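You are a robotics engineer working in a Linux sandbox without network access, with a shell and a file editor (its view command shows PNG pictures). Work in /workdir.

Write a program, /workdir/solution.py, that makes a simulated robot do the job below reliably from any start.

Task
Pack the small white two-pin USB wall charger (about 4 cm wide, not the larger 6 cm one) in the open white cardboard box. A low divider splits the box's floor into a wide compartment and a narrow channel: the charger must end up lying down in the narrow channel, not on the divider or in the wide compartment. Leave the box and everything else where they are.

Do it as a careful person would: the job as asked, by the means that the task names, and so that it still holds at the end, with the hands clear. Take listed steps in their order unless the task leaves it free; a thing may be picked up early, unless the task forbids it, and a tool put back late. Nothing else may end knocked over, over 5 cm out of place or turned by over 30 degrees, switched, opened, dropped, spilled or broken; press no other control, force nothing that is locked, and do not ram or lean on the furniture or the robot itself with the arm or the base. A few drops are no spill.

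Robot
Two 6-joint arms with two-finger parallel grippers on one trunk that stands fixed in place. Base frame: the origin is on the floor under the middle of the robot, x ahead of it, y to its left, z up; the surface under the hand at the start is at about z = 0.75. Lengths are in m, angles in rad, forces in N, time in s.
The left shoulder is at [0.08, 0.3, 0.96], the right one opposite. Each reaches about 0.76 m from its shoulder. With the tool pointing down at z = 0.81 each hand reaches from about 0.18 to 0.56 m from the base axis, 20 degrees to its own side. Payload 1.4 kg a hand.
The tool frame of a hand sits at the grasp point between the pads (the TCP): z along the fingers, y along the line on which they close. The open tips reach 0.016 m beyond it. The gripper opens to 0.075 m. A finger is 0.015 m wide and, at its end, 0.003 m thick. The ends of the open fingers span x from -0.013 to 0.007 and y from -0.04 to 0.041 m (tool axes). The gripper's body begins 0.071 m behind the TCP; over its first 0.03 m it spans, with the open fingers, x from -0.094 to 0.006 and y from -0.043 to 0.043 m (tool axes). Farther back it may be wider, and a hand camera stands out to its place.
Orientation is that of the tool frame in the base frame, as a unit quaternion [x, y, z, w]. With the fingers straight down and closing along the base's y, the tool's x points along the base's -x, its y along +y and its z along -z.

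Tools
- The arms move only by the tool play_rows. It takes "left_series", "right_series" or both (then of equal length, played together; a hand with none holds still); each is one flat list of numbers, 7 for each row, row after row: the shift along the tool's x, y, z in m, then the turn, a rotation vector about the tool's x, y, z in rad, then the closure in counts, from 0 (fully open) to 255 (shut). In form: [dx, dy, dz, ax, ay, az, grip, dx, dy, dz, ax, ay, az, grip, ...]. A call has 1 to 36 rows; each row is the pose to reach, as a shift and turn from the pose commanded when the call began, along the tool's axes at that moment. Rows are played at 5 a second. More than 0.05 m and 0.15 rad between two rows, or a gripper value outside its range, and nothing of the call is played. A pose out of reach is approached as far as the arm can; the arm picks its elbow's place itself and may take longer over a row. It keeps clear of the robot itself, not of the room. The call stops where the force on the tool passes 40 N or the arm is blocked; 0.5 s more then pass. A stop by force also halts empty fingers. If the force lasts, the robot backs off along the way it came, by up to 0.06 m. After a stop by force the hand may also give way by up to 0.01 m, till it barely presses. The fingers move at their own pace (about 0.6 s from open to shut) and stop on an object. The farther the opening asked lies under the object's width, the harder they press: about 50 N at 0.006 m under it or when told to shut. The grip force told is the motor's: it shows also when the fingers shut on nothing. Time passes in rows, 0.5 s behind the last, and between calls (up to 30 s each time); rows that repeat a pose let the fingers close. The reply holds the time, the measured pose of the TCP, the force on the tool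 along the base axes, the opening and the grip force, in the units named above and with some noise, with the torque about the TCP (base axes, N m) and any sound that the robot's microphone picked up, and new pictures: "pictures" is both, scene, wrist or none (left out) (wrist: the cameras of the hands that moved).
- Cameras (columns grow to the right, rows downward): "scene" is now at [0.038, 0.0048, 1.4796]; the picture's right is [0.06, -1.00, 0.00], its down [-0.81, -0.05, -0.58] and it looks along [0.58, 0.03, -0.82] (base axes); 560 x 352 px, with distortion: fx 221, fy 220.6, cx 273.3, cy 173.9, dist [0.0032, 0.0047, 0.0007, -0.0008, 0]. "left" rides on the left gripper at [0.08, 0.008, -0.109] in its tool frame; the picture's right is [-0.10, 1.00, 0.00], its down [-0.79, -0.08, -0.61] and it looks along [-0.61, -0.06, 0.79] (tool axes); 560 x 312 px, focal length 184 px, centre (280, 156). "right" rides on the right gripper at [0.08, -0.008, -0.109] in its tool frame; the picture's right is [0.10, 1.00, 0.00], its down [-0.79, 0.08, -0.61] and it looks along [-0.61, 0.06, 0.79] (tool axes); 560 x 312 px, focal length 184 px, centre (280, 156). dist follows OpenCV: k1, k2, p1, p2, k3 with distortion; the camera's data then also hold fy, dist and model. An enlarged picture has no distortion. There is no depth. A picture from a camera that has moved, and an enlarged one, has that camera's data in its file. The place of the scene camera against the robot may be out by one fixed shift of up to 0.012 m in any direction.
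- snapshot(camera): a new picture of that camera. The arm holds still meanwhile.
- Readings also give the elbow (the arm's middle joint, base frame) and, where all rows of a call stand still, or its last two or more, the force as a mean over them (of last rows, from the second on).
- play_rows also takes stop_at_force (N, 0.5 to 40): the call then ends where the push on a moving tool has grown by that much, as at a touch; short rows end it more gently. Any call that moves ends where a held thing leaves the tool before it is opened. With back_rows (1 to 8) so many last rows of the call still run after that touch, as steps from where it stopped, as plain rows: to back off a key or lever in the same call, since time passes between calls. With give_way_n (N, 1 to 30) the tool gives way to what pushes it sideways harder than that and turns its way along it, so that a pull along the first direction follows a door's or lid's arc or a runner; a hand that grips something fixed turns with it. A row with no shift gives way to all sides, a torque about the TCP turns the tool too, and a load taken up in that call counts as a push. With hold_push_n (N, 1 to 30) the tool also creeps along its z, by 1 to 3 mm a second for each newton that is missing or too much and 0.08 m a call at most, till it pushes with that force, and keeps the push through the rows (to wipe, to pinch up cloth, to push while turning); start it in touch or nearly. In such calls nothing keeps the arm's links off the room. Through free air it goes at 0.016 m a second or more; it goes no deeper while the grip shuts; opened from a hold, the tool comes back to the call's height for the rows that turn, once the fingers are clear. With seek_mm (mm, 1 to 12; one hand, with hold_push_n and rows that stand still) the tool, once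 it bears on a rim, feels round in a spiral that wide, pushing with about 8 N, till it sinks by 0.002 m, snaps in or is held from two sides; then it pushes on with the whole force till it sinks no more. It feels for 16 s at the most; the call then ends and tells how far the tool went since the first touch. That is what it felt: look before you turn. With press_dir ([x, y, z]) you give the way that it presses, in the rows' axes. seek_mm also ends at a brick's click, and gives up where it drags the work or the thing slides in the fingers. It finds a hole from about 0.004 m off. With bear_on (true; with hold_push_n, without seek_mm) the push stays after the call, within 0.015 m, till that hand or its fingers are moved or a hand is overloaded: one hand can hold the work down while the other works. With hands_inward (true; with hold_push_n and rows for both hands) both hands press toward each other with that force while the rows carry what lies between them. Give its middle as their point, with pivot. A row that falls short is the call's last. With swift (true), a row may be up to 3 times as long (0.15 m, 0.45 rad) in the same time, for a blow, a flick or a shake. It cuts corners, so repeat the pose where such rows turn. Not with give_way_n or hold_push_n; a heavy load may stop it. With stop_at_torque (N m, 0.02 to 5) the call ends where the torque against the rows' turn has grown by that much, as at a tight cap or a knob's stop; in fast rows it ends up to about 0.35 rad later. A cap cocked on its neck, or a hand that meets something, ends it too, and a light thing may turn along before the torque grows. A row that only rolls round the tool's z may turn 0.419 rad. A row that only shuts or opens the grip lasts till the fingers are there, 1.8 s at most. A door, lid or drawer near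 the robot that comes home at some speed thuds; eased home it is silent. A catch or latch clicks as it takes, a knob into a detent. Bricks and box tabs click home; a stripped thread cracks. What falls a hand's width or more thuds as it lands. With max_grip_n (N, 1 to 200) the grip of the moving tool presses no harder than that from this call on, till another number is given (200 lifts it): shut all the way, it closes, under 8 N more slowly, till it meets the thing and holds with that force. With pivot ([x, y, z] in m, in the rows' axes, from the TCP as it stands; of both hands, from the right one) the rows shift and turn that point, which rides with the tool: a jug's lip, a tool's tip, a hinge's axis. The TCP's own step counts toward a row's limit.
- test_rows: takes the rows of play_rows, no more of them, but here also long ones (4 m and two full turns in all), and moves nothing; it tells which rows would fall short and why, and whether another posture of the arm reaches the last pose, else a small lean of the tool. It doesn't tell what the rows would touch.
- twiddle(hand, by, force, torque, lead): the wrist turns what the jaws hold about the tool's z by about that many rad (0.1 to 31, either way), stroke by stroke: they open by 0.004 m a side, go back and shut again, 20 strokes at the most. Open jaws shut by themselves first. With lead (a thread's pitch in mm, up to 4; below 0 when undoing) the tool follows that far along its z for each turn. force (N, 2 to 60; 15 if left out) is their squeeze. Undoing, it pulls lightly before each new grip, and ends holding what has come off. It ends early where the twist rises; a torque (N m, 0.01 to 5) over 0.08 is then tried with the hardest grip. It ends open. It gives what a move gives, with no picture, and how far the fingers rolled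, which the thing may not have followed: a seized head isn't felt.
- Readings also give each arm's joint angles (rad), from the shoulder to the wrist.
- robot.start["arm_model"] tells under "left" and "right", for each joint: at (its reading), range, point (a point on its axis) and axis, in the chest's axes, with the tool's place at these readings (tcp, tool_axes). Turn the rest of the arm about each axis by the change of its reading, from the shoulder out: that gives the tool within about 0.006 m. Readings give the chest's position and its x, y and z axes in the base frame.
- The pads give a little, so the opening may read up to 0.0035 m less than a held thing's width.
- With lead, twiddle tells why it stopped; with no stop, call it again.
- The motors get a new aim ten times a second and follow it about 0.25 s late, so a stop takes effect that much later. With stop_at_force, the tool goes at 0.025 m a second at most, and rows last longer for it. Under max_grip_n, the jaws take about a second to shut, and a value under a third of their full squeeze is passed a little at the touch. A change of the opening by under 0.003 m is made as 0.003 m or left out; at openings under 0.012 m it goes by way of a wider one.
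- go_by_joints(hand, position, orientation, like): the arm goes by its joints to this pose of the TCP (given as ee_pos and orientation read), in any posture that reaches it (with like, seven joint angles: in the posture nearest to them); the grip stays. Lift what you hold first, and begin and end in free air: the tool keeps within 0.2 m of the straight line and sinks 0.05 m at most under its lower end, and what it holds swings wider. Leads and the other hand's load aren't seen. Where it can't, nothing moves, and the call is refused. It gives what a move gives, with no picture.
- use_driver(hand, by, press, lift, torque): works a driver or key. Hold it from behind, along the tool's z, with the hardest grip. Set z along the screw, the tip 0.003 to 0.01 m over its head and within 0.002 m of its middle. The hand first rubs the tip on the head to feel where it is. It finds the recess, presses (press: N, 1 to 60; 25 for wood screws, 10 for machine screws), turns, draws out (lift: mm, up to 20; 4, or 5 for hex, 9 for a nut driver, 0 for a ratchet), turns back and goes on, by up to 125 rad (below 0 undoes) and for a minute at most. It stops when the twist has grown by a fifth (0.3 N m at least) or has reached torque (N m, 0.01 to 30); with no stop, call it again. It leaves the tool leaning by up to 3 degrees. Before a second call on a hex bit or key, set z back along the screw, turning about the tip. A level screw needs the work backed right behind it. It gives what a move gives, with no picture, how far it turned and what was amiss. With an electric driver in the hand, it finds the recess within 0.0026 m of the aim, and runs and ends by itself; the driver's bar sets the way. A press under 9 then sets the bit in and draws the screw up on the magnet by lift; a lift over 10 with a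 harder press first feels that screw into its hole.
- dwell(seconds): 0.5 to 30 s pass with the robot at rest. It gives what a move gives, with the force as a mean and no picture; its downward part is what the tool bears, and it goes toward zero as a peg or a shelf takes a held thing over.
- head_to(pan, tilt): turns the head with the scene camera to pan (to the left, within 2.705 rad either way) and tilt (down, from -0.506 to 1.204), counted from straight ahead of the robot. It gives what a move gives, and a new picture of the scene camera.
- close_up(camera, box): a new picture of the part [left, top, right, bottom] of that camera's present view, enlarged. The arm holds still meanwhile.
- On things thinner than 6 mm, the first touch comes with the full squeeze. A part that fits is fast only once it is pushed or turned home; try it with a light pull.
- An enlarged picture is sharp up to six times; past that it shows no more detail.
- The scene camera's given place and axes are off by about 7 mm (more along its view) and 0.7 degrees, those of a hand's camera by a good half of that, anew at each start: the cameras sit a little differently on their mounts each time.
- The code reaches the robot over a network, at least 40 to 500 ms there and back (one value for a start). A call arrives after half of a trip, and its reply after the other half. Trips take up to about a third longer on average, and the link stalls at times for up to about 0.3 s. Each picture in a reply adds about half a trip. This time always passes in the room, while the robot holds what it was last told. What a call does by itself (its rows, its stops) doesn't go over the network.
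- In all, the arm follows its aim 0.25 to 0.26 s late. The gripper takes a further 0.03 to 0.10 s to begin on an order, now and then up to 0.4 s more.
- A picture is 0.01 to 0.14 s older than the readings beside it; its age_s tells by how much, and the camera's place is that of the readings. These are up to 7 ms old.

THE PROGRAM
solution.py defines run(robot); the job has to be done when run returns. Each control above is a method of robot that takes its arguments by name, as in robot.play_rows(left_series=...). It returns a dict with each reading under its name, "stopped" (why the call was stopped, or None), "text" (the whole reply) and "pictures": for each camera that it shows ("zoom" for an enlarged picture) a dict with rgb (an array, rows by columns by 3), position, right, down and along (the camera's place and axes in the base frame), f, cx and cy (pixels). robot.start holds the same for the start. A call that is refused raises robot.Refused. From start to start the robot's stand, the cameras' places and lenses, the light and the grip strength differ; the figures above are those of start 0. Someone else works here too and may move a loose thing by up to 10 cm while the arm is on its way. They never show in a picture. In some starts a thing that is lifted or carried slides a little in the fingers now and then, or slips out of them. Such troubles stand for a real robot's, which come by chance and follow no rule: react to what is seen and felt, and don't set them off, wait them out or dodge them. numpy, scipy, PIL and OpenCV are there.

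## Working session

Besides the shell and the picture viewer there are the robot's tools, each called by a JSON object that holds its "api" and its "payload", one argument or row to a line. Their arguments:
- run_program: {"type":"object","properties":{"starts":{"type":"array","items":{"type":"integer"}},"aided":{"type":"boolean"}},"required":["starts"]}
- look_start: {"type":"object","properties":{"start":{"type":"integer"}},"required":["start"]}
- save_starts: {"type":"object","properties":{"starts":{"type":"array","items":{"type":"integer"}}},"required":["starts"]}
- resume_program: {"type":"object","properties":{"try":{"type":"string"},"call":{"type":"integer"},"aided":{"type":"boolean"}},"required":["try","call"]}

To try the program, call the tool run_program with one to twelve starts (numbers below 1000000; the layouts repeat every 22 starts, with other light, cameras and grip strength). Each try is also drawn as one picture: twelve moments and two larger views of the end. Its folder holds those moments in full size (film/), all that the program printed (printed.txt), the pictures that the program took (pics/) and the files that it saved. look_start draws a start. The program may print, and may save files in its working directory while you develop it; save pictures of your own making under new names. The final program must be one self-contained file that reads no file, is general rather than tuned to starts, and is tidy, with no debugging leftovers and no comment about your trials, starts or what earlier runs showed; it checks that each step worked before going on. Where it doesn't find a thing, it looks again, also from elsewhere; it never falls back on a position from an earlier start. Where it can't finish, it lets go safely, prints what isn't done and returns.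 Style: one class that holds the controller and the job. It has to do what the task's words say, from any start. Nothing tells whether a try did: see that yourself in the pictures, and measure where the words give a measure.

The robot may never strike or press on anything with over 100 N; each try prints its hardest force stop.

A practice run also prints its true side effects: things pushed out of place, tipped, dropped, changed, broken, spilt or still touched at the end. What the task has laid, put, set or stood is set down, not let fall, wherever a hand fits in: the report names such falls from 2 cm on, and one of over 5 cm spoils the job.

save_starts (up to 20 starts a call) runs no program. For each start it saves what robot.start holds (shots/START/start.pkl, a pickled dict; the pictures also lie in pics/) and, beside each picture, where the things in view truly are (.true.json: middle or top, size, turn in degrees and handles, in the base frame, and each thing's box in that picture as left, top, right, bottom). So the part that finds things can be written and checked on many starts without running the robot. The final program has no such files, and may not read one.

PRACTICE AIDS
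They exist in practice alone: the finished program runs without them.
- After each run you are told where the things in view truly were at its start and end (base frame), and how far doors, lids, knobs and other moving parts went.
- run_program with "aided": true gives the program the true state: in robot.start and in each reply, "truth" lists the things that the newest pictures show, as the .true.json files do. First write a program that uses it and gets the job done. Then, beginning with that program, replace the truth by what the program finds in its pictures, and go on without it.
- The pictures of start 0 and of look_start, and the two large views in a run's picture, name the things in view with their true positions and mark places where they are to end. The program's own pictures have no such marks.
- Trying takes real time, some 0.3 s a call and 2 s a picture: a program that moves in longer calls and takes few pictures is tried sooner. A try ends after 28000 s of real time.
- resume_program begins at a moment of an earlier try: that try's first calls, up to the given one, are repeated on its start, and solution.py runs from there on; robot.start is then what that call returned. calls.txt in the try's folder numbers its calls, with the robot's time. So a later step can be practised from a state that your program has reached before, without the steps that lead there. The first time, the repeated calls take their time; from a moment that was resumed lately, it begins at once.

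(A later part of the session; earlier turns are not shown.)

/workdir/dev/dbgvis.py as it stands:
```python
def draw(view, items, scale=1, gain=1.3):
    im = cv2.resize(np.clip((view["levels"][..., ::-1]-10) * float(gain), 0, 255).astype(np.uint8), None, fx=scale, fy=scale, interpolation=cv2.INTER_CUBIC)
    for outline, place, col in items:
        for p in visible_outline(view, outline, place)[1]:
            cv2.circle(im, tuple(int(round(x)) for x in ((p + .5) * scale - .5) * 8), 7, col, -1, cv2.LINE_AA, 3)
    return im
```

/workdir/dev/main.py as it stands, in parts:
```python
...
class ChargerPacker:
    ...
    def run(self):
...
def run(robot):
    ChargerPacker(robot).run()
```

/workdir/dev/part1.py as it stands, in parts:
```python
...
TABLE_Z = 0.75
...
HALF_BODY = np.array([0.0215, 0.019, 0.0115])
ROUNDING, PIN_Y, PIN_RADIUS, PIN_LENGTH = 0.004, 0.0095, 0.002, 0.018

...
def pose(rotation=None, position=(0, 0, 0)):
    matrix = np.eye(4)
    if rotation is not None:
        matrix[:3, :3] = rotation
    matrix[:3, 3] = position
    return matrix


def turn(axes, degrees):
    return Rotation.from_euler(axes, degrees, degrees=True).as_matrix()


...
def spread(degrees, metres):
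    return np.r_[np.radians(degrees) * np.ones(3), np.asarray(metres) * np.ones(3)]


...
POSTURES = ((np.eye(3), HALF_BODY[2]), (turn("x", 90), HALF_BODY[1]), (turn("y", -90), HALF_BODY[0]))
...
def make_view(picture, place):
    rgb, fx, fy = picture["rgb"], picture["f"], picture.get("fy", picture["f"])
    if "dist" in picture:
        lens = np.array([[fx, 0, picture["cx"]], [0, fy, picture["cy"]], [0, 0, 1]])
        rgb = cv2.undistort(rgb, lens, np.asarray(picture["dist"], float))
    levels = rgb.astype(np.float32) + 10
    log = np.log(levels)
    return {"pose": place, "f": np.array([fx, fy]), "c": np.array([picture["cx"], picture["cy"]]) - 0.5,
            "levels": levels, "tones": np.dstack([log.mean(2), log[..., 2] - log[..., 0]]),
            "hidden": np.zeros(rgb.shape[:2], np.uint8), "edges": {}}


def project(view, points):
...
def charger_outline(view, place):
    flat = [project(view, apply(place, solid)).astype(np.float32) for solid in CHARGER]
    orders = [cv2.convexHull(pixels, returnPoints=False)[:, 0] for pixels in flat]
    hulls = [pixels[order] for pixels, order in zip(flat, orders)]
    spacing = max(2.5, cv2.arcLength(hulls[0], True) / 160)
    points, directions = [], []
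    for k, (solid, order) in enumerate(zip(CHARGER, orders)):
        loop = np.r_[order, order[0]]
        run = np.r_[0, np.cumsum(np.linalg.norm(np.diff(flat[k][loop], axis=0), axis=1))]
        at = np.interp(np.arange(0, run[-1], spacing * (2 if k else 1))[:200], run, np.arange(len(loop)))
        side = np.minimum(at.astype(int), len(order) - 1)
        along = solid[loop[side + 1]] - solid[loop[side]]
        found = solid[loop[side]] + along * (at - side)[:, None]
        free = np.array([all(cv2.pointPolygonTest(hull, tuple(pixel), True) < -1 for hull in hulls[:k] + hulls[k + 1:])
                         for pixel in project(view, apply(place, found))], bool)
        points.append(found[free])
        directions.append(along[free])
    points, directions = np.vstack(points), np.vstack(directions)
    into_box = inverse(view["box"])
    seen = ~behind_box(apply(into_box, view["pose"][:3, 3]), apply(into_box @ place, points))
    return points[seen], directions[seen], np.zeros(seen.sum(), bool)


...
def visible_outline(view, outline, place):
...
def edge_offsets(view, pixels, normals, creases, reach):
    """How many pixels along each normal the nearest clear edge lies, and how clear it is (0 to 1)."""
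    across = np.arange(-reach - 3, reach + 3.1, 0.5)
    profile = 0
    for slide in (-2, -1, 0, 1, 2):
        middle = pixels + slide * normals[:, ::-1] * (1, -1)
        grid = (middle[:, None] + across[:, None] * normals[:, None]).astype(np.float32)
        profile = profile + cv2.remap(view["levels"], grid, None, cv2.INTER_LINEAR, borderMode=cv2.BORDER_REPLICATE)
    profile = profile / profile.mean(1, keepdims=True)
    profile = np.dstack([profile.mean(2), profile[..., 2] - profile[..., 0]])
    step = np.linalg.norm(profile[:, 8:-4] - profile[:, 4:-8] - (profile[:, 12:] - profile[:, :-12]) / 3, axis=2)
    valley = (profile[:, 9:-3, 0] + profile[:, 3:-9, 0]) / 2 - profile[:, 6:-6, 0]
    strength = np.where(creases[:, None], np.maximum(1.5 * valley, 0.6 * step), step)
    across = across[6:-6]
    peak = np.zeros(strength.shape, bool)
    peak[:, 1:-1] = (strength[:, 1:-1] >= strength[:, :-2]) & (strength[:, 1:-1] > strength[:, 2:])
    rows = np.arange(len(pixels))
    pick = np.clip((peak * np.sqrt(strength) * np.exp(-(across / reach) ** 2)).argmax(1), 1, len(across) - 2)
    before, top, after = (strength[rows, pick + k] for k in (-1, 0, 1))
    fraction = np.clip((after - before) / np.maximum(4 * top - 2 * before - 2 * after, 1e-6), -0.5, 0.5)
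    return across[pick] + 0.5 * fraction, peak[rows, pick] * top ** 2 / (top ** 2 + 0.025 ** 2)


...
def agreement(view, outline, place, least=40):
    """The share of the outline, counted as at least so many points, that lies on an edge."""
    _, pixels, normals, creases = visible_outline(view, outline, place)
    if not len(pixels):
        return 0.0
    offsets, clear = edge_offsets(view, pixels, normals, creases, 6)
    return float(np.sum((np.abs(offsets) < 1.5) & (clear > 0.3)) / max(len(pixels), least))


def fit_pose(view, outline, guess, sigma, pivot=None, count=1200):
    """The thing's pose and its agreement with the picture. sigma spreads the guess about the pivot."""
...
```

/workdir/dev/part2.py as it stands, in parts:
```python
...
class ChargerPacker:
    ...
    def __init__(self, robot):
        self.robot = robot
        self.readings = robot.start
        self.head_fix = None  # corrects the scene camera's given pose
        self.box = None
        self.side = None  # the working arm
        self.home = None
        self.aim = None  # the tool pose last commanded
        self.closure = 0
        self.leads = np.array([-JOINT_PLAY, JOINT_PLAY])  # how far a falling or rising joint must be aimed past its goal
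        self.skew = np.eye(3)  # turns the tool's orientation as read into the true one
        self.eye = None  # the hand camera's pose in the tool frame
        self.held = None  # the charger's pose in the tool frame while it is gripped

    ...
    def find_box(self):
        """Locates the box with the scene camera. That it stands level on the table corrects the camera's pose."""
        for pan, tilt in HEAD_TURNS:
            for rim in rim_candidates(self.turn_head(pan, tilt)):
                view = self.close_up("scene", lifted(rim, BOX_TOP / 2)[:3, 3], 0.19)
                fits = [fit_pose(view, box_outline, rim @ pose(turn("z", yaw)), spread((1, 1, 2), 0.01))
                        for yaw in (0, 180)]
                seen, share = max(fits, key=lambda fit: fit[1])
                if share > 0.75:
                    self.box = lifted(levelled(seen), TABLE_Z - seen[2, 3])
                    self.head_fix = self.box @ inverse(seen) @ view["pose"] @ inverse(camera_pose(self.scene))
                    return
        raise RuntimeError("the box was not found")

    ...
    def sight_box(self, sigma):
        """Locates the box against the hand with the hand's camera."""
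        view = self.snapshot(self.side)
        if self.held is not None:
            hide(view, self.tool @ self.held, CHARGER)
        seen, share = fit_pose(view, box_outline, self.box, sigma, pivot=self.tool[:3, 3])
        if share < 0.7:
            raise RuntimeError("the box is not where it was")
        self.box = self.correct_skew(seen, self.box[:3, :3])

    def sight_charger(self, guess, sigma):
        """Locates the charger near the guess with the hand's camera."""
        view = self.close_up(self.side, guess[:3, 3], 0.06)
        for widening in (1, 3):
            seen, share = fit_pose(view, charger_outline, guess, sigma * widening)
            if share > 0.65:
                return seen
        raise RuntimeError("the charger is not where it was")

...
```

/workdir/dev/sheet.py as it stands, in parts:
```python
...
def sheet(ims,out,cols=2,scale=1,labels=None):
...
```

```bash
cd /workdir && cat dev/build.sh dev/dbgvis.py dev/debug.py; ls runs/007_start2; cat runs/007_start2/dbg.txt; cat runs/007_start2/printed.txt
```

```text
#!/bin/bash
cd /workdir; cat dev/part1.py dev/part2.py > dev/main.py
if [ "$1" = debug ]; then cat dev/main.py dev/dbgvis.py dev/debug.py $2 > solution.py; else cp dev/main.py solution.py; fi
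python3 -m py_compile solution.py
def draw(view, items, scale=1, gain=1.3):
    im = cv2.resize(np.clip((view["levels"][..., ::-1]-10) * float(gain), 0, 255).astype(np.uint8), None, fx=scale, fy=scale, interpolation=cv2.INTER_CUBIC)
    for outline, place, col in items:
        for p in visible_outline(view, outline, place)[1]:
            cv2.circle(im, tuple(int(round(x)) for x in ((p + .5) * scale - .5) * 8), 7, col, -1, cv2.LINE_AA, 3)
    return im


import pickle, time as _time
np.set_printoptions(precision=1, suppress=True, linewidth=200)
_LOG = open('dbg.txt', 'w'); _N = [0]; _FITS = []; _P = [None]; _TR = {}
def _log(*a): print(*a, file=_LOG, flush=True)
_fit = fit_pose
def _fmt(d): return '%s%s' % (np.degrees(d[:3]), d[3:] * 1e3)
def fit_pose(view, outline, guess, sigma, pivot=None, count=1200):
    place, share = _fit(view, outline, guess, sigma, pivot, count)
    name = outline.__name__[:3].strip('<')
    if 'id' not in view:
        _N[0] += 1; view['id'] = _N[0]; view['best'] = {}
    if share > view['best'].get(name, -1):
        view['best'][name] = share
        im = draw(view, [(outline, place, (0, 0, 255))]); cv2.putText(im, '%.2f' % share, (500, 16), 0, .5, (0, 255, 255))
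        cv2.imwrite('fit%03d_%s.jpg' % (view['id'], name), im)
        _FITS[:] = [f for f in _FITS if (f['id'], f['name']) != (view['id'], name)]
        _FITS.append(dict(id=view['id'], name=name, png=cv2.imencode('.png', (view['levels'] - 10).astype(np.uint8))[1], hid=cv2.imencode('.png', view['hidden'])[1], pose=view['pose'], f=view['f'], c=view['c'], box=view.get('box'), guess=guess, sigma=sigma, pivot=pivot, place=place, share=share, truth=dict(_TR)))
    if count >= 1200:
        extra = ''
        if name == 'cha':
            r = inverse(view['box']) @ place
            extra = 'inbox %s %s' % (r[:3, 3] * 1e3, Rotation.from_matrix(r[:3, :3]).as_euler('xyz', degrees=True)) + _truth()
        _log('  fit', view['id'], name, '%.2f' % share, _fmt(difference(place, guess)), extra)
    return place, share
def _truth():
    if 'small USB charger' not in _TR: return ''
    c, b = _TR['small USB charger'], _TR['white box']
    P = pose(turn('z', c['yaw'] - 90) @ turn('y', 90 - c['tilt']), c['centre']) @ pose(None, [-.009, 0, 0])
    r = inverse(pose(turn('z', b['yaw'] + 90), np.subtract(b['centre'], (0, 0, .075)))) @ P
    return ' TRUE %s yaw %.0f tilt %d z%s' % (r[:3, 3] * 1e3, c['yaw'] - b['yaw'], c['tilt'], c['foot_top_z'])
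class _Robot:
    def __init__(s, r): s.r = r; s.start = r.start; s.Refused = r.Refused; s.note(r.start)
    def note(s, o):
        for t in o.get('truth') or []: _TR[t['name']] = t
    def __getattr__(s, n):
        def f(**k):
            o = getattr(s.r, n)(**k); s.note(o)
            if n == 'play_rows':
                h = _P[0].side
                snd = [l for l in o['text'].split('\n') if 'sound' in l or 'heard' in l or 'thud' in l or 'short' in l]
                _log('t%.1f' % o['time_s'], 'rows', len(k[h + '_series']) // 7, np.array(o[h + '_ee_pos']) * 1e3, 'F', o[h + '_contact_force'], 'w', o[h + '_width'], o[h + '_finger_force'], o['stopped'] or '', snd or '')
            return o
        return f
def _wrap(name):
    f = getattr(ChargerPacker, name)
    def g(self, *a, **k):
        t = _time.process_time()
        if name != 'move': _log('>', name)
        try: r = f(self, *a, **k)
        except Exception as e: _log('!!', name, repr(e)); raise
        if name == 'move': _log('    miss', _fmt(difference(self.tool, a[0][-1])))
        elif _time.process_time() - t > 4: _log('<', name, 'cpu %.1f' % (_time.process_time() - t))
        return r
    setattr(ChargerPacker, name, g)
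for _n in ('move', 'travel', 'pick', 'pack', 'find_box', 'find_charger', 'stand_clear', 'choose_grip', 'lay_on_table', 'topple'):
    if hasattr(ChargerPacker, _n): _wrap(_n)
def run(robot):
    _P[0] = ChargerPacker(_Robot(robot))
    try:
        if '_setup' in globals(): _setup(_P[0])
        _P[0].run()
    finally: pickle.dump(_FITS, open('fits.pkl', 'wb'))
calls.txt
dbg.txt
film
film.png
fit001_box.jpg
fit002_la.jpg
fit003_cha.jpg
fits.pkl
pics
printed.txt
solution.py
> stand_clear
> find_box
  fit 1 box 0.86 [0.4 0.1 0.6][-3.2 -2.7  4.8] 
  fit 1 box 0.67 [0.3 0.1 0.5][-3.2 -3.   4.8] 
  fit 2 la 0.99 [ 0. -0.  0.][-1.5 -2.9  4.6] 
> find_charger
> choose_grip
!! choose_grip ValueError('Non-positive determinant (left-handed or null coordinate frame) in rotation matrix 0: [[0.  0.  0. ]\n [0.  0.  0. ]\n [0.6 1.2 0.2]].')
Traceback (most recent call last):
  File "solution.py", line 953, in run
    _P[0].run()
    ~~~~~~~~~^^
  File "solution.py", line 480, in run
    done = self.attempt()
  File "solution.py", line 500, in attempt
    grip = self.choose_grip(charger, for_packing=True)
  File "solution.py", line 941, in g
    try: r = f(self, *a, **k)
             ~^^^^^^^^^^^^^^^
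  File "solution.py", line 806, in choose_grip
    if self.clearance([grasp, lifted(grasp, HOVER)], 0.06) > 0.009:
       ~~~~~~~~~~~~~~^^^^^^^^^^^^^^^^^^^^^^^^^^^^^^^^^^^^^
  File "solution.py", line 573, in clearance
    joints = self.solve(place, joints, spare)
  File "solution.py", line 547, in solve
    error = difference(wanted, place)
  File "solution.py", line 100, in difference
    return np.r_[Rotation.from_matrix(a[:3, :3] @ b[:3, :3].T).as_rotvec(), a[:3, 3] - b[:3, 3]]
                 ~~~~~~~~~~~~~~~~~~~~^^^^^^^^^^^^^^^^^^^^^^^^^
  File "scipy/spatial/transform/_rotation.pyx", line 1143, in scipy.spatial.transform._rotation.Rotation.from_matrix
ValueError: Non-positive determinant (left-handed or null coordinate frame) in rotation matrix 0: [[0.  0.  0. ]
 [0.  0.  0. ]
 [0.6 1.2 0.2]].
```

```bash
cd /workdir && cat dev/sheet.py; python3 dev/sheet.py /tmp/s.png 2 1.4 runs/007_start2/fit*.jpg runs/007_start2/pics/*scene*.png; ls runs/007_start2/pics; cat runs/007_start2/calls.txt
```

```text
import sys,cv2,numpy as np
def sheet(ims,out,cols=2,scale=1,labels=None):
    H=max(i.shape[0] for i in ims);W=max(i.shape[1] for i in ims)
    L=[]
    for k,i in enumerate(ims):
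        c=np.zeros((H,W,3),np.uint8);c[:i.shape[0],:i.shape[1]]=i
        if scale!=1: c=cv2.resize(c,None,fx=scale,fy=scale,interpolation=cv2.INTER_CUBIC if scale>1 else cv2.INTER_AREA)
        if labels: cv2.putText(c,str(labels[k]),(4,16),0,0.5,(0,255,255),1)
        L.append(c)
    while len(L)%cols:L.append(L[0]*0)
    cv2.imwrite(out,np.vstack([np.hstack(L[k:k+cols]) for k in range(0,len(L),cols)]))
if __name__=='__main__':
    out,cols,scale=sys.argv[1],int(sys.argv[2]),float(sys.argv[3]); fs=sys.argv[4:]
    sheet([cv2.imread(f) for f in fs],out,cols,scale,[f.split('/')[-1][:-4] for f in fs])
000_left.json
000_left.png
000_right.json
000_right.png
000_scene.json
000_scene.png
001_scene.json
001_scene.png
002_zoom.json
002_zoom.png
003_scene.json
003_scene.png
004_zoom.json
004_zoom.png
1 1.2 s head_to
2 2.3 s close_up
3 4.8 s head_to
4 5.3 s close_up
```

View /tmp/s.png

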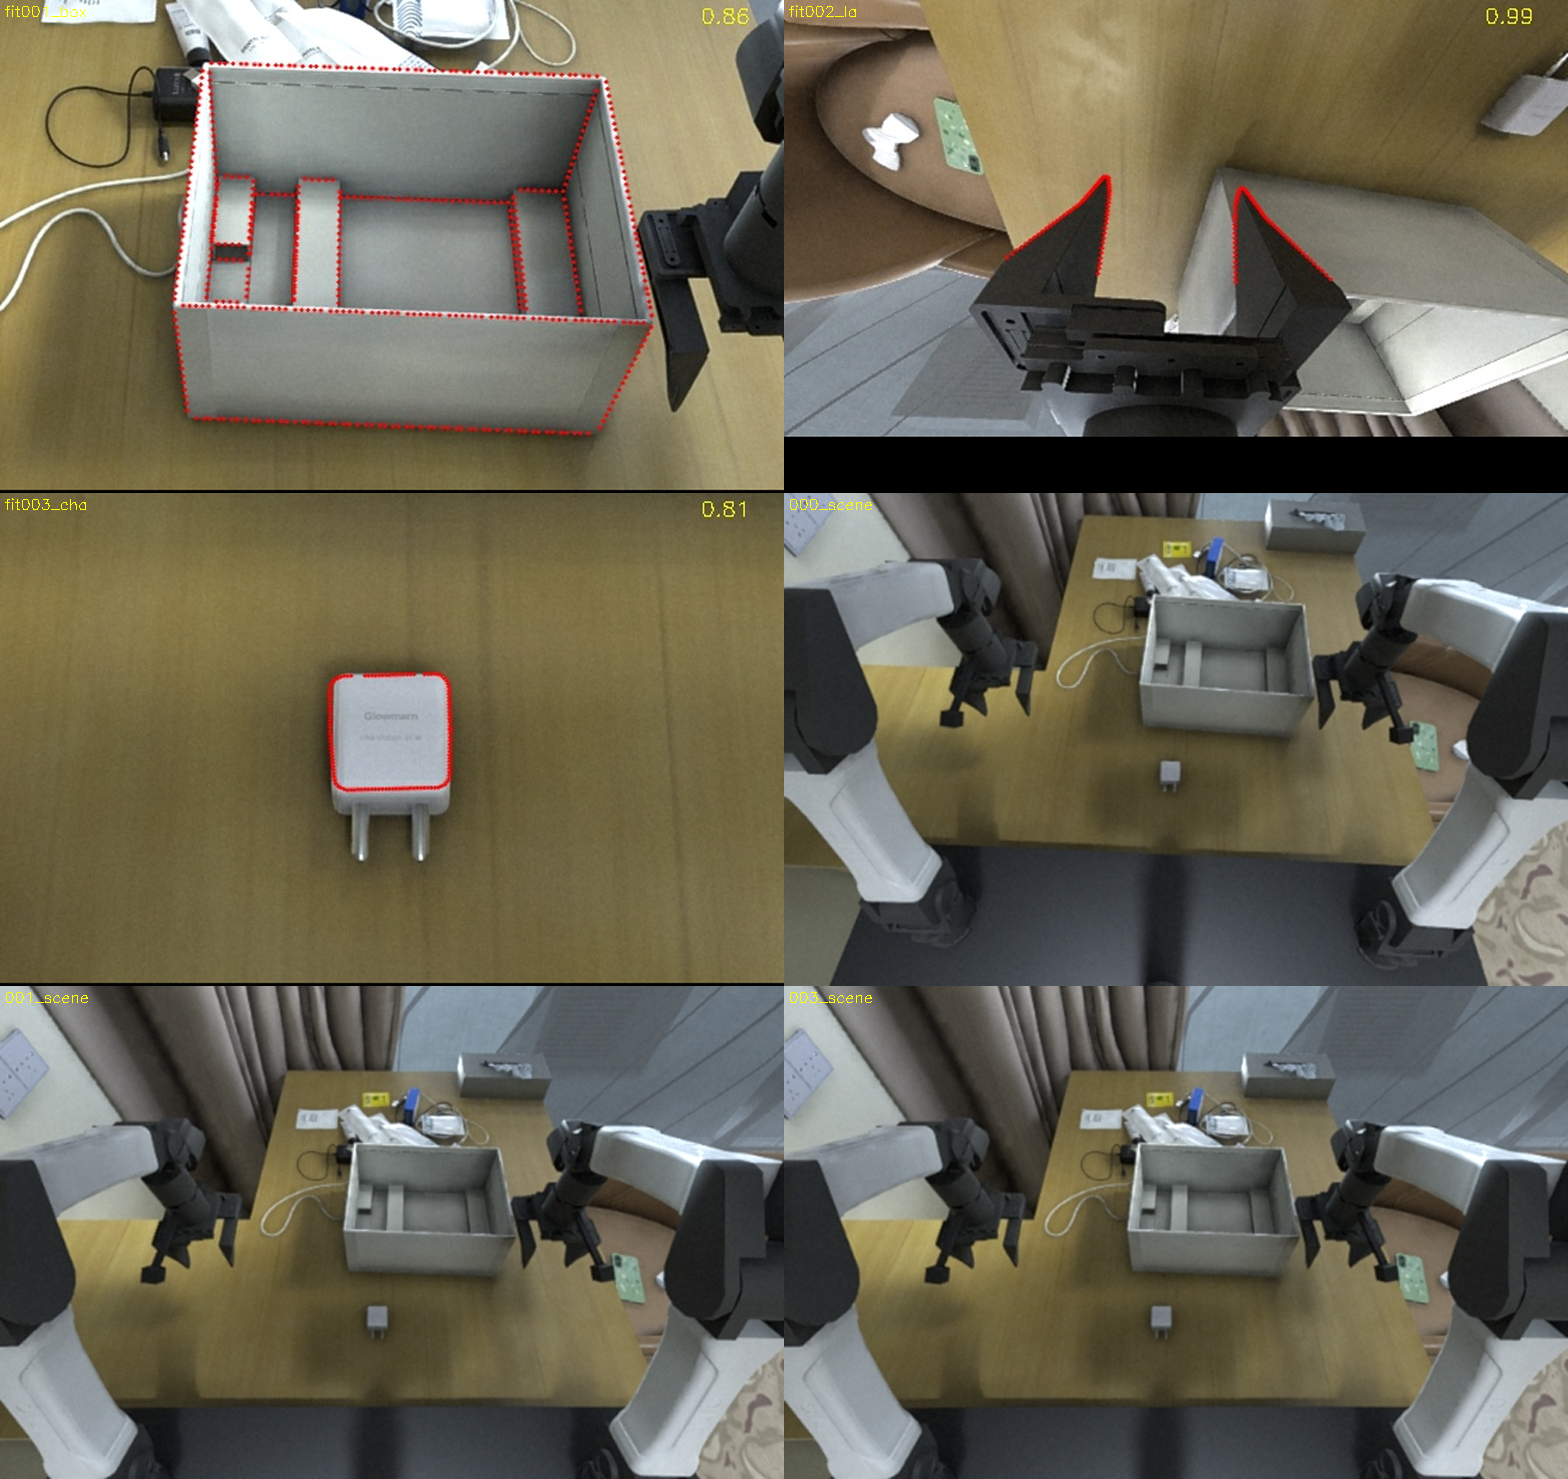

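```bash
cd /workdir && cat > dev/replay.py <<'EOF'
import sys,pickle,time
sys.path.insert(0,'/workdir/dev')
exec(open('/workdir/dev/part1.py').read()); exec(open('/workdir/dev/dbgvis.py').read())
from sheet import sheet
np.set_printoptions(precision=2,suppress=True,linewidth=200)
def load(run):
    out=[]
    for f in pickle.load(open(f'/workdir/runs/{run}/fits.pkl','rb')):
        v=make_view(dict(rgb=cv2.imdecode(f['png'],1),f=f['f'][0],fy=f['f'][1],cx=f['c'][0]+.5,cy=f['c'][1]+.5),f['pose'])
        v['hidden']=cv2.imdecode(f['hid'],0); v['box']=f['box']; f['view']=v; out.append(f)
    return out
EOF
cat > /tmp/t.py <<'EOF'
exec(open('/workdir/dev/replay.py').read())
f=load('007_start2')[-1]; v=f['view']; spot=f['guess'][:3,3]; print(spot, f['truth'].get('small USB charger'))
ims=[]
for yaw in range(0,360,45):
    g=pose(turn('z',yaw),(*spot[:2],TABLE_Z+HALF_BODY[2]))
    t=time.time()
    p,s=fit_pose(v,charger_outline,g,spread((1,1,18),(.006,.006,.002)),count=500)
    print(yaw,s,p[:3,3]*1e3,Rotation.from_matrix(p[:3,:3]).as_euler('xyz',degrees=True),time.time()-t)
    ims.append(draw(v,[(charger_outline,p,(0,0,255))],3)[300:850,560:1120])
sheet(ims,'/tmp/s.png',4,0.75)
EOF
python3 /tmp/t.py
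```

```text
[0.33 0.01 0.77] {'name': 'small USB charger', 'centre': [0.331, 0.0, 0.761], 'size': [0.038, 0.023, 0.061], 'yaw': -90.0, 'tilt': 90, 'foot_top_z': [0.75, 0.773]}
0 0.7848101265822784 [334.95  10.13 762.09] [-0.13  0.   -0.01] 0.3668544292449951
45 0.7721518987341772 [334.95  10.13 762.09] [-0.11  0.06  0.01] 0.08147287368774414
90 0.49696969696969695 [336.61  11.47 761.34] [-0.04 -0.   90.01] 0.0782005786895752
135 0.7391304347826086 [333.81  10.14 762.01] [   0.08   -0.14 -179.79] 0.07918047904968262
180 0.7391304347826086 [333.82  10.15 761.98] [   0.03   -0.14 -179.77] 0.07767891883850098
225 0.7391304347826086 [333.83  10.16 761.97] [  -0.05   -0.15 -179.68] 0.07787156105041504
270 0.5808383233532934 [336.58   8.81 761.42] [  0.05  -0.   -90.03] 0.07641410827636719
315 0.7784810126582279 [334.92  10.13 762.19] [-0.15 -0.04 -0.07] 0.07652068138122559
```

View /tmp/s.png

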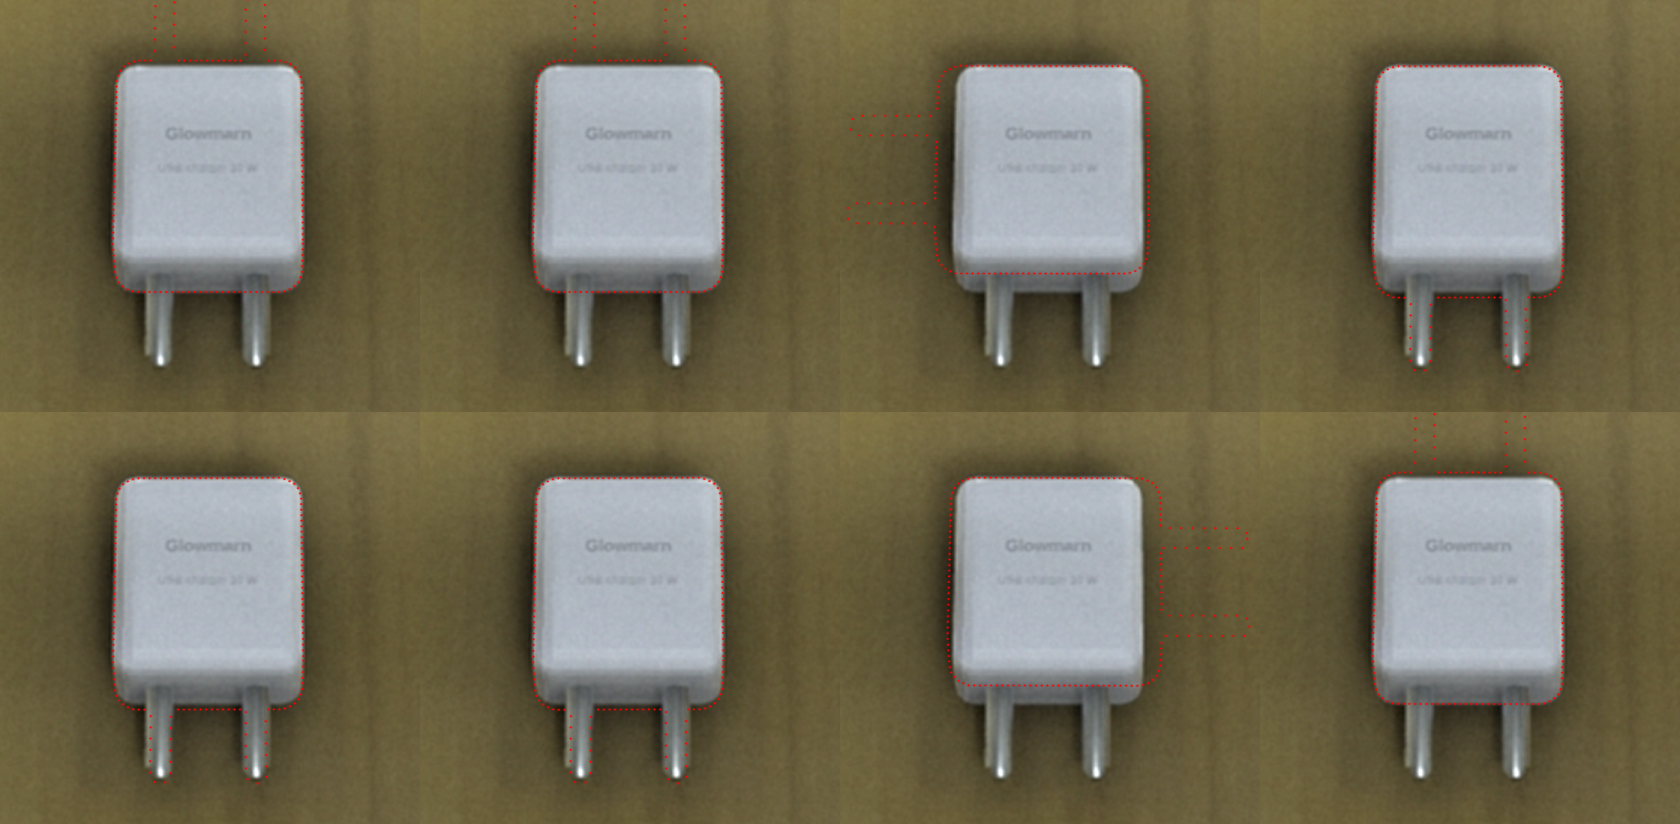

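```bash
cd /workdir && cat dev/t_ch.py; ls runs/*/pics | head -120
```

```text
import sys,pickle,time; sys.path.insert(0,'dev')
from vis import *; from sheet import sheet
from scipy.optimize import least_squares
np.set_printoptions(precision=2,suppress=True,linewidth=200)
V=[]
for r,tags in(('004',('zch',)),('005',('zpre','zpre3','zclose','zlift','zin2'))):
  for tag,o in pickle.load(open(f'runs/{r}_start2/log.pkl','rb')):
    if 'right_width' in o: st=o
    if tag in tags:
        v=make_view(o['pictures']['zoom']);t=[x for x in o['truth'] if x['name'].startswith('small')][0]
        G=pose(turn('z',t['yaw']-90)@turn('y',90-t['tilt']),t['centre'])@pose(None,[-.009,0,0])
        if r=='005':
            w=st['right_width']/2;T=pose(Rotation.from_quat(st['right_orientation']).as_matrix(),st['right_ee_pos'])
            v['pose']=v['pose']@np.linalg.inv(nudged(np.eye(4),np.array([.0066,.0047,0,-.0027,-.0026,.0048])))
            f=np.array([[.007,w,.015],[-.004,w,.015],[.007,w+.003,.015],[.007,w+.023,-.047],[.007,w+.023,-.07],[-.09,w,-.06],[-.09,w+.023,-.07]])
            paint(v['hidden'],v,T,[f,f*[1,-1,1]],4)
        V.append(dict(v=v,G=G,tag=tag))
m=np.array([.0215,.019,.0115,.0045,.0095,.002,.018])
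sol=lambda m:charger_solids(m[:3],*m[3:])
S=sol(m);out=lambda v,p:silhouette(v,p,S)
for e in V:
    t=time.time();e['P'],q=fit_pose(e['v'],out,e['G'],spread(4 if e['tag']!='zch' else 1,.007));print(e['tag'],q,difference(e['P'],e['G'])*[57.3,57.3,57.3,1e3,1e3,1e3],time.time()-t)
n=len(m);x=np.r_[m,np.concatenate([difference(e['P'],e['G']) for e in V])]
for it in range(3):
    obs=[];S=sol(x[:n])
    for j,e in enumerate(V):
        X,px,nr,K=visible_outline(e['v'],out,nudged(e['G'],x[n+6*j:][:6]));off,cl=edge_offsets(e['v'],px,nr,K,4);obs.append((px+nr*off[:,None])[cl>.7])
    def res(x):
        r=[];S=sol(x[:n])
        for j,e in enumerate(V):
            d=[]
            for s in S:
                p=project(e['v'],apply(nudged(e['G'],x[n+6*j:][:6]),s));h=p[cv2.convexHull(p.astype(np.float32),returnPoints=False)[:,0]]
                t=np.roll(h,-1,0)-h;nn=np.c_[t[:,1],-t[:,0]]/np.linalg.norm(t,axis=1)[:,None];d.append(((obs[j][:,None]-h)*nn).sum(2).max(1))
            r.append(np.min(d,0))
        r=np.concatenate(r);return np.r_[r/(1+r*r)**.25,(2*x[1]-.038)/1e-4,(2*x[2]-.023)/1e-4,(2*x[0]+x[6]-.061)/1e-4,x[n:n+2]/.003]
    s=least_squares(res,x,x_scale=1e-3,diff_step=None,max_nfev=20);x=s.x;print(x[:n]*1000,np.sqrt(np.mean(s.fun**2)))
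print(x[n:].reshape(-1,6)*[57.3,57.3,57.3,1e3,1e3,1e3]);S=sol(x[:n])
sheet([draw(e['v'],[(out,nudged(e['G'],x[n+6*j:][:6]),(0,0,255))],gain=1.8) for j,e in enumerate(V)],'pics/a.png',3,1)
runs/003_start2/pics:
000_left.json
000_left.png
000_right.json
000_right.png
000_scene.json
000_scene.png

runs/004_start2/pics:
000_left.json
000_left.png
000_right.json
000_right.png
000_scene.json
000_scene.png
001_scene.json
001_scene.png
002_zoom.json
002_zoom.png
003_zoom.json
003_zoom.png
004_zoom.json
004_zoom.png
006_right.json
006_right.png
006_scene.json
006_scene.png
007_right.json
007_right.png
007_scene.json
007_scene.png
008_zoom.json
008_zoom.png
009_right.json
009_right.png
009_scene.json
009_scene.png
010_zoom.json
010_zoom.png
012_right.json
012_right.png
012_scene.json
012_scene.png
013_right.json
013_right.png
013_scene.json
013_scene.png
014_right.json
014_right.png
014_scene.json
014_scene.png
015_right.json
015_right.png
015_scene.json
015_scene.png
017_right.json
017_right.png
017_scene.json
017_scene.png

runs/005_start2/pics:
000_left.json
000_left.png
000_right.json
000_right.png
000_scene.json
000_scene.png
001_scene.json
001_scene.png
003_zoom.json
003_zoom.png
004_right.json
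004_right.png
006_zoom.json
006_zoom.png
007_right.json
007_right.png
008_zoom.json
008_zoom.png
009_right.json
009_right.png
011_zoom.json
011_zoom.png
012_zoom.json
012_zoom.png
013_right.json
013_right.png
014_right.json
014_right.png
016_right.json
016_right.png
016_scene.json
016_scene.png
017_zoom.json
017_zoom.png
018_right.json
018_right.png
018_scene.json
018_scene.png
019_zoom.json
019_zoom.png
020_zoom.json
020_zoom.png
021_right.json
021_right.png
021_scene.json
021_scene.png
022_zoom.json
022_zoom.png
023_right.json
023_right.png
023_scene.json
023_scene.png
024_zoom.json
024_zoom.png
025_zoom.json
025_zoom.png
026_right.json
026_right.png
027_right.json
```

```bash
cd /workdir && python3 - <<'EOF'
import re
p=open('dev/part1.py').read()
p=p.replace('''        at = np.interp(np.arange(0, run[-1], spacing * (2 if k else 1))[:200], run, np.arange(len(loop)))''','''        at = np.interp(np.arange(0, run[-1], spacing)[:200], run, np.arange(len(loop)))''')
p=p.replace('''    _, pixels, normals, creases = visible_outline(view, outline, place)
    if not len(pixels):
        return 0.0
    offsets, clear = edge_offsets(view, pixels, normals, creases, 6)
    return float(np.sum((np.abs(offsets) < 1.5) & (clear > 0.3)) / max(len(pixels), least))''','''    _, pixels, normals, creases = visible_outline(view, outline, place)
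    if not len(pixels):
        return 0.0
    slack = np.clip(0.0009 * view["f"][0] / np.linalg.norm(place[:3, 3] - view["pose"][:3, 3]), 1.5, 2.5)
    offsets, clear = edge_offsets(view, pixels, normals, creases, round(3.5 * slack))
    return float(np.sum((np.abs(offsets) < slack) & (clear > 0.3)) / max(len(pixels), least))''')
p=p.replace("0.004, 0.0095, 0.002, 0.018","0.0045, 0.0096, 0.0023, 0.018")
open('dev/part1.py','w').write(p)
EOF
cat >> /tmp/t.py <<'EOF'
for post,h in POSTURES[1:]:
  for yaw in range(0,360,45):
    g=pose(turn('z',yaw)@post,(*spot[:2],TABLE_Z+h))
    p,s=fit_pose(v,charger_outline,g,spread((1,1,18),(.006,.006,.002)),count=500)
    print(h,yaw,round(s,2),len(visible_outline(v,charger_outline,p)[0]))
EOF
python3 /tmp/t.py; dev/build.sh debug
```

```text
[0.33 0.01 0.77] {'name': 'small USB charger', 'centre': [0.331, 0.0, 0.761], 'size': [0.038, 0.023, 0.061], 'yaw': -90.0, 'tilt': 90, 'foot_top_z': [0.75, 0.773]}
0 0.8901098901098901 [334.67  10.16 761.72] [-0.03 -0.07  0.21] 0.40582776069641113
45 0.8956043956043956 [334.67  10.16 761.7 ] [-0.04 -0.05  0.25] 0.07602143287658691
90 0.5757575757575758 [336.49  11.49 761.86] [ 0.   -0.08 89.58] 0.0760948657989502
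135 0.8888888888888888 [334.41  10.17 761.5 ] [  0.04   0.05 179.7 ] 0.07341861724853516
180 0.8941798941798942 [334.4   10.17 761.51] [  0.04   0.01 179.72] 0.07692790031433105
225 0.8888888888888888 [334.39  10.18 761.52] [  0.03   0.03 179.73] 0.07333111763000488
270 0.6649746192893401 [336.71   8.63 761.62] [ -0.     0.08 -88.5 ] 0.0715641975402832
315 0.9010989010989011 [334.67  10.16 761.73] [ 0.   -0.07  0.18] 0.07339644432067871
0.019 0 0.67 140
0.019 45 0.45 149
0.019 90 0.64 184
0.019 135 0.46 153
0.019 180 0.67 143
0.019 225 0.52 151
0.019 270 0.76 185
0.019 315 0.48 150
0.0215 0 0.84 118
0.0215 45 0.53 120
0.0215 90 0.45 123
0.0215 135 0.58 118
0.0215 180 0.84 118
0.0215 225 0.53 120
0.0215 270 0.45 123
0.0215 315 0.58 118
```

```bash
cd /workdir && cat > /tmp/t.py <<'EOF'
exec(open('/workdir/dev/replay.py').read())
F=load('007_start2'); f=F[-1]; v=f['view']; spot=f['guess'][:3,3]
def rep(v,out,p):
    _,px,n,cr=visible_outline(v,out,p); off,cl=edge_offsets(v,px,n,cr,7); st=.025*np.sqrt(cl/(1-cl))
    print(np.round(st*100).astype(int)); 
    r=np.random.default_rng(0); px=r.uniform((10,10),(550,300),(500,2)); a=r.uniform(0,6.3,500); off,cl=edge_offsets(v,px,np.c_[np.cos(a),np.sin(a)],np.zeros(500,bool),7); st=.025*np.sqrt(cl/(1-cl)); print('chance',np.percentile(st*100,(25,50,75,90)))
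for yaw in (0,180):
    g=pose(turn('z',yaw),(*spot[:2],TABLE_Z+HALF_BODY[2]))
    p,s=fit_pose(v,charger_outline,g,spread((1,1,18),(.006,.006,.002)),count=500)
    rep(v,charger_outline,p)
rep(F[0]['view'],box_outline,F[0]['place'])
EOF
python3 /tmp/t.py
```

```text
[51 42 38 41 35 31 30 25 28 31 31 36 26  6  9  9  1  7 29 38 35 37 37 35 33 34 35 37 38 31 10  3  2  2  4 21 37 30 28 26 20 27 30 30 32 37 47 56 62 64 64 59 52 49 46 46 50 53 56 57 54 54 61 62 60 58
 58 61 59 52 46 43 44 45 46 45 45 38 43 46 46 42 52 47 44 44 45 45 43 44 46 47 47 47 48 47 43 45 42 52 43 38 41 42 46 44 44 44 41 39 37 37 39 40 44 44 45 47 51 55 52 49 49 49 46 48 54 58 58 58 59 52
  3  3  3  2  2  2  3  3  4  5  2  3  3  3  2  2  2  3  2  4  6  3  2  4  3  4  4  3  4  5  2  2  4  3  3  5  4  4  3  2  5  2  2  2  3  4  4  3  6  3]
chance [1.98 2.55 3.29 4.12]
[ 48  44  41  37  30  31  27  28  26  31  32  37  24  36  41  38  40  42  39  36  38  40  40  40  29  26  37  30  29  26  20  27  30  31  30  36  45  53  57  59  60  61  55  52  49  45  48  51  55
  60  57  54  59  62  63  63  62  61  57  50  45  44  46  48  48  45  43  36  42  46  45  41  50  45  43  43  44  45  46  46  47  48  47  49  51  51  52  53  54  51  49  49  48  46  43  43  45  44
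  45  41  36  43  41  40  40  41  40  38  37  36  37  39  42  44  45  45  47  52  53  51  52  53  53  53  57  66  68  66  66  60  51  27  27  22  19  17  13  17  25  40  53  83 119  61  63  65  59
  11 113  97  62  25  27  28  29  33  39  44  51  59  34  34  25  18  19  20  18  19  21  29  52  91  54  57  51  49   9  98  83  37  39  45  54  55  55  55  57  62  66]
chance [1.98 2.55 3.29 4.12]
[ 76  32  41  73  81  84  77  73  66  56  55  51  53  44  34  46  48  42  41  46  53  57  50  42  38  46  45  43  44  54  48  50  54  55  31  25  26  22  20  13  17  15  20  14  17  17  21  16  20
  22  20  18  20  24  21  15  18  20  17  14  14  16  15  15  17  16  19  20  26  20  14  13  14  19  15  13  14  19   8  11  16  19  11  13  18  15  16  20  34  32  21  35  39  41  47  43  44  47
  46  44  50  38  40  44  39  41  19  19  20  41  49  36  30  32  27  30  57  56  42  48  48  73  37  23  26  31  35  26  39  51  40  41  48  52  49  46  29  32  46  36  40  43  50  45  37  39  43
  47  53  52  53  43  37  47  69  61  34  45  67  69  59  49  73 100  75  57  55  54  56  36  39  56  49  13   9   4   5   7   7  10  12  12  14  17  19  28  31  32  35  37  38  74  74  81  78  77
  64  63  81  82  87  84  78  39  48  37  33  31  28  35  45  43  28  32  26  27  39  44  37  37  39  37  39  59  53  52  47  66  64  61  54  58  53  49  51  49  63  69  82  58  39  55  36  87  73
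  78  99 126  43  38  34  25  28  27  23  25  36  32  24  25  26  31  47  36  27  28  30  29  36  30  26  28  20  27  34  40  40  42 103 103 129  33  33  36  42  46  39  33  40  55  43  37  39  37
  39  42  43  46  29  35  28  37  46  43  42  40  43  41  50  49  45  55  56  16  30  33  32  35  33  28  33  32  29  36  34  32  32  27  33  34  32  31  29  31  34  30  32  11  26  32  35  34  29
  15  44  40  43  41  40  39  46  45  40  42  42  44  42  42  33  18  44  44  45  44  46  45  42  41  33  34  37  43  46  50  46  50  40  20  25  18  18  18  43  69  64  65  60  60  67  58  55  45
  61  59  48  49  55  60  46  65  54  55  58  65  53  46  51  60  59  49  57  56  56  53  30  33  35  39  48  35  45  43  49  43  45  38  26  23  38  45  39  45  47  47  48  22  17  13  12  10  37
  26  26  30  28  35  40  35  32  57  68  75  71  21  22  23  32  20  22  28  30  28  32  32  33  29  31  30  36  34  24  22  19  15  23  18  18  22  24  23  27  34  29  37  35  30  32  27  28  29
  31  31  35  32  34  35  31  29  30  28  29  31  29  33  31  30  36  34  35  39  38  34  29  33  31  32  33]
chance [ 1.64  2.74  7.4  23.49]
```

```bash
cd /workdir && cat > /tmp/t.py <<'EOF'
exec(open('/workdir/dev/replay.py').read())
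import glob
for fn in sorted(glob.glob('runs/00[457]*/pics/*zoom.png')+glob.glob('runs/005*/pics/02*right.png')+glob.glob('shots/1?/pics/*right.png')):
    v=make_view(dict(rgb=cv2.imread(fn)[...,::-1],f=1,cx=0,cy=0),np.eye(4))
    r=np.random.default_rng(0); px=r.uniform((10,10),(550,300),(800,2)); a=r.uniform(0,6.3,800); off,cl=edge_offsets(v,px,np.c_[np.cos(a),np.sin(a)],np.zeros(800,bool),7); st=.025*np.sqrt(cl/(1-cl))
    t=cv2.blur(v['tones'],(1,5)); g=np.percentile(np.linalg.norm(t[:,2:]-t[:,:-2],axis=2),30)
    print(fn,np.percentile(st*100,(25,50,75,90)),round(g*100,2),round(np.percentile(st,25)/g,2))
EOF
python3 /tmp/t.py
```

```text
runs/004_start2/pics/002_zoom.png [ 1.59  2.58  8.   23.95] 1.14 1.4
runs/004_start2/pics/003_zoom.png [2.02 2.62 3.24 4.04] 1.18 1.71
runs/004_start2/pics/004_zoom.png [ 1.74  3.05  7.1  21.84] 1.19 1.46
runs/004_start2/pics/008_zoom.png [ 2.    3.1   5.19 14.76] 1.31 1.52
runs/004_start2/pics/010_zoom.png [ 1.82  2.87  5.44 17.9 ] 1.25 1.45
runs/005_start2/pics/003_zoom.png [ 1.54  2.29  5.36 20.41] 1.14 1.35
runs/005_start2/pics/006_zoom.png [ 2.18  3.52  9.27 24.6 ] 1.37 1.59
runs/005_start2/pics/008_zoom.png [ 2.07  3.33  8.61 25.12] 1.36 1.53
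runs/005_start2/pics/011_zoom.png [ 2.12  3.5   8.04 26.11] 1.35 1.57
runs/005_start2/pics/012_zoom.png [ 2.19  3.06  4.35 10.27] 1.26 1.73
runs/005_start2/pics/017_zoom.png [2.61 3.5  4.61 6.92] 1.42 1.83
runs/005_start2/pics/019_zoom.png [ 2.33  3.25  5.15 10.73] 1.35 1.72
runs/005_start2/pics/020_zoom.png [2.23 3.01 4.09 7.3 ] 1.33 1.69
runs/005_start2/pics/021_right.png [ 2.4   3.58  6.78 20.94] 1.38 1.74
runs/005_start2/pics/022_zoom.png [2.55 3.5  5.09 8.3 ] 1.43 1.79
runs/005_start2/pics/023_right.png [ 2.46  3.9   7.34 22.74] 1.49 1.65
runs/005_start2/pics/024_zoom.png [2.47 3.57 5.2  8.6 ] 1.45 1.7
runs/005_start2/pics/025_zoom.png [ 2.28  2.97  4.37 10.1 ] 1.33 1.71
runs/005_start2/pics/026_right.png [ 2.    3.93  8.1  22.79] 1.27 1.57
runs/005_start2/pics/027_right.png [ 1.69  3.44 11.18 26.18] 1.51 1.12
runs/005_start2/pics/028_right.png [ 1.78  3.    9.51 25.69] 1.35 1.32
runs/005_start2/pics/031_zoom.png [ 1.76  2.62  5.29 14.65] 1.19 1.47
runs/005_start2/pics/032_zoom.png [ 1.7   2.74  6.13 19.03] 1.14 1.49
runs/007_start2/pics/002_zoom.png [ 1.65  2.6   7.7  25.27] 1.19 1.38
runs/007_start2/pics/004_zoom.png [1.99 2.58 3.37 4.23] 1.18 1.68
shots/10/pics/000_right.png [ 2.02  3.23  5.73 17.04] 1.32 1.53
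shots/11/pics/000_right.png [ 3.05  5.13  9.57 24.42] 1.9 1.6
shots/12/pics/000_right.png [ 3.29  4.65  7.34 16.17] 1.95 1.68
shots/13/pics/000_right.png [ 4.08  5.82 10.38 17.2 ] 2.42 1.68
shots/14/pics/000_right.png [ 1.78  2.92  5.73 18.85] 1.23 1.44
shots/15/pics/000_right.png [ 2.09  3.29  6.07 18.2 ] 1.38 1.51
shots/16/pics/000_right.png [ 3.12  4.82  8.91 19.35] 1.9 1.64
shots/17/pics/000_right.png [ 2.42  3.86  7.91 27.51] 1.5 1.61
shots/18/pics/000_right.png [ 3.24  5.06  9.14 26.31] 1.93 1.68
shots/19/pics/000_right.png [ 2.    3.23  6.76 20.34] 1.3 1.53
```

```bash
cd /workdir && python3 - <<'EOF'
p=open('dev/part1.py').read()
p=p.replace('''    log = np.log(levels)
    return {"pose": place, "f": np.array([fx, fy]), "c": np.array([picture["cx"], picture["cy"]]) - 0.5,
            "levels": levels, "tones": np.dstack([log.mean(2), log[..., 2] - log[..., 0]]),
            "hidden": np.zeros(rgb.shape[:2], np.uint8), "edges": {}}''','''    log = np.log(levels)
    tones = np.dstack([log.mean(2), log[..., 2] - log[..., 0]])
    smooth = cv2.blur(tones, (1, 5))
    grain = max(np.percentile(np.linalg.norm(smooth[:, 2:] - smooth[:, :-2], axis=2), 30), 0.004)
    return {"pose": place, "f": np.array([fx, fy]), "c": np.array([picture["cx"], picture["cy"]]) - 0.5,
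            "levels": levels, "tones": tones, "grain": grain, "hidden": np.zeros(rgb.shape[:2], np.uint8), "edges": {}}''')
p=p.replace("top ** 2 / (top ** 2 + 0.025 ** 2)","top ** 2 / (top ** 2 + (3.7 * view[\"grain\"]) ** 2)")
p=p.replace("(clear > 0.3)","(clear > 0.5)")
open('dev/part1.py','w').write(p)
q=open('dev/part2.py').read()
q=q.replace("        self.head_fix = None ","        self.scene = robot.start[\"pictures\"][\"scene\"]\n        self.head_fix = None ")
q=q.replace("if share < 0.7:\n            raise RuntimeError(\"the box is","if share < 0.55:\n            raise RuntimeError(\"the box is").replace("if share > 0.65:","if share > 0.5:").replace("if share > 0.75:","if share > 0.7:")
open('dev/part2.py','w').write(q)
EOF
dev/build.sh debug
```

```text
(no output)
```

{"api": "run_program", "payload": {
  "starts": [2],
  "aided": true
}}

```text
start 2: the program ran to its end; ended at 100 s after 83 calls; force stops 0; side effects: none; picture: runs/008_start2/film.png
truly, at the start (base frame, m): small USB charger middle [0.331, 0.0, 0.761], turned -90.0 degrees; narrow box compartment top [0.567, -0.001, 0.753], turned -93.0 degrees; white box middle [0.562, -0.1, 0.825], turned -93.0 degrees; thick USB cable middle [0.67, 0.116, 0.759]; cotton bud sachet middle [0.783, -0.231, 0.762], turned -34.0 degrees; battery charger plug middle [0.739, 0.099, 0.755], turned 100.0 degrees; battery charger cord middle [0.771, 0.152, 0.761]
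truly, at the end (base frame, m): small USB charger middle [0.563, -0.008, 0.765], turned -94.0 degrees; narrow box compartment top [0.566, -0.008, 0.753], turned -93.0 degrees; white box middle [0.561, -0.107, 0.825], turned -93.0 degrees; thick USB cable middle [0.67, 0.116, 0.759]; battery charger plug middle [0.739, 0.099, 0.755], turned 100.0 degrees; battery charger cord middle [0.771, 0.152, 0.761]
The charger lies in the narrow channel.
```

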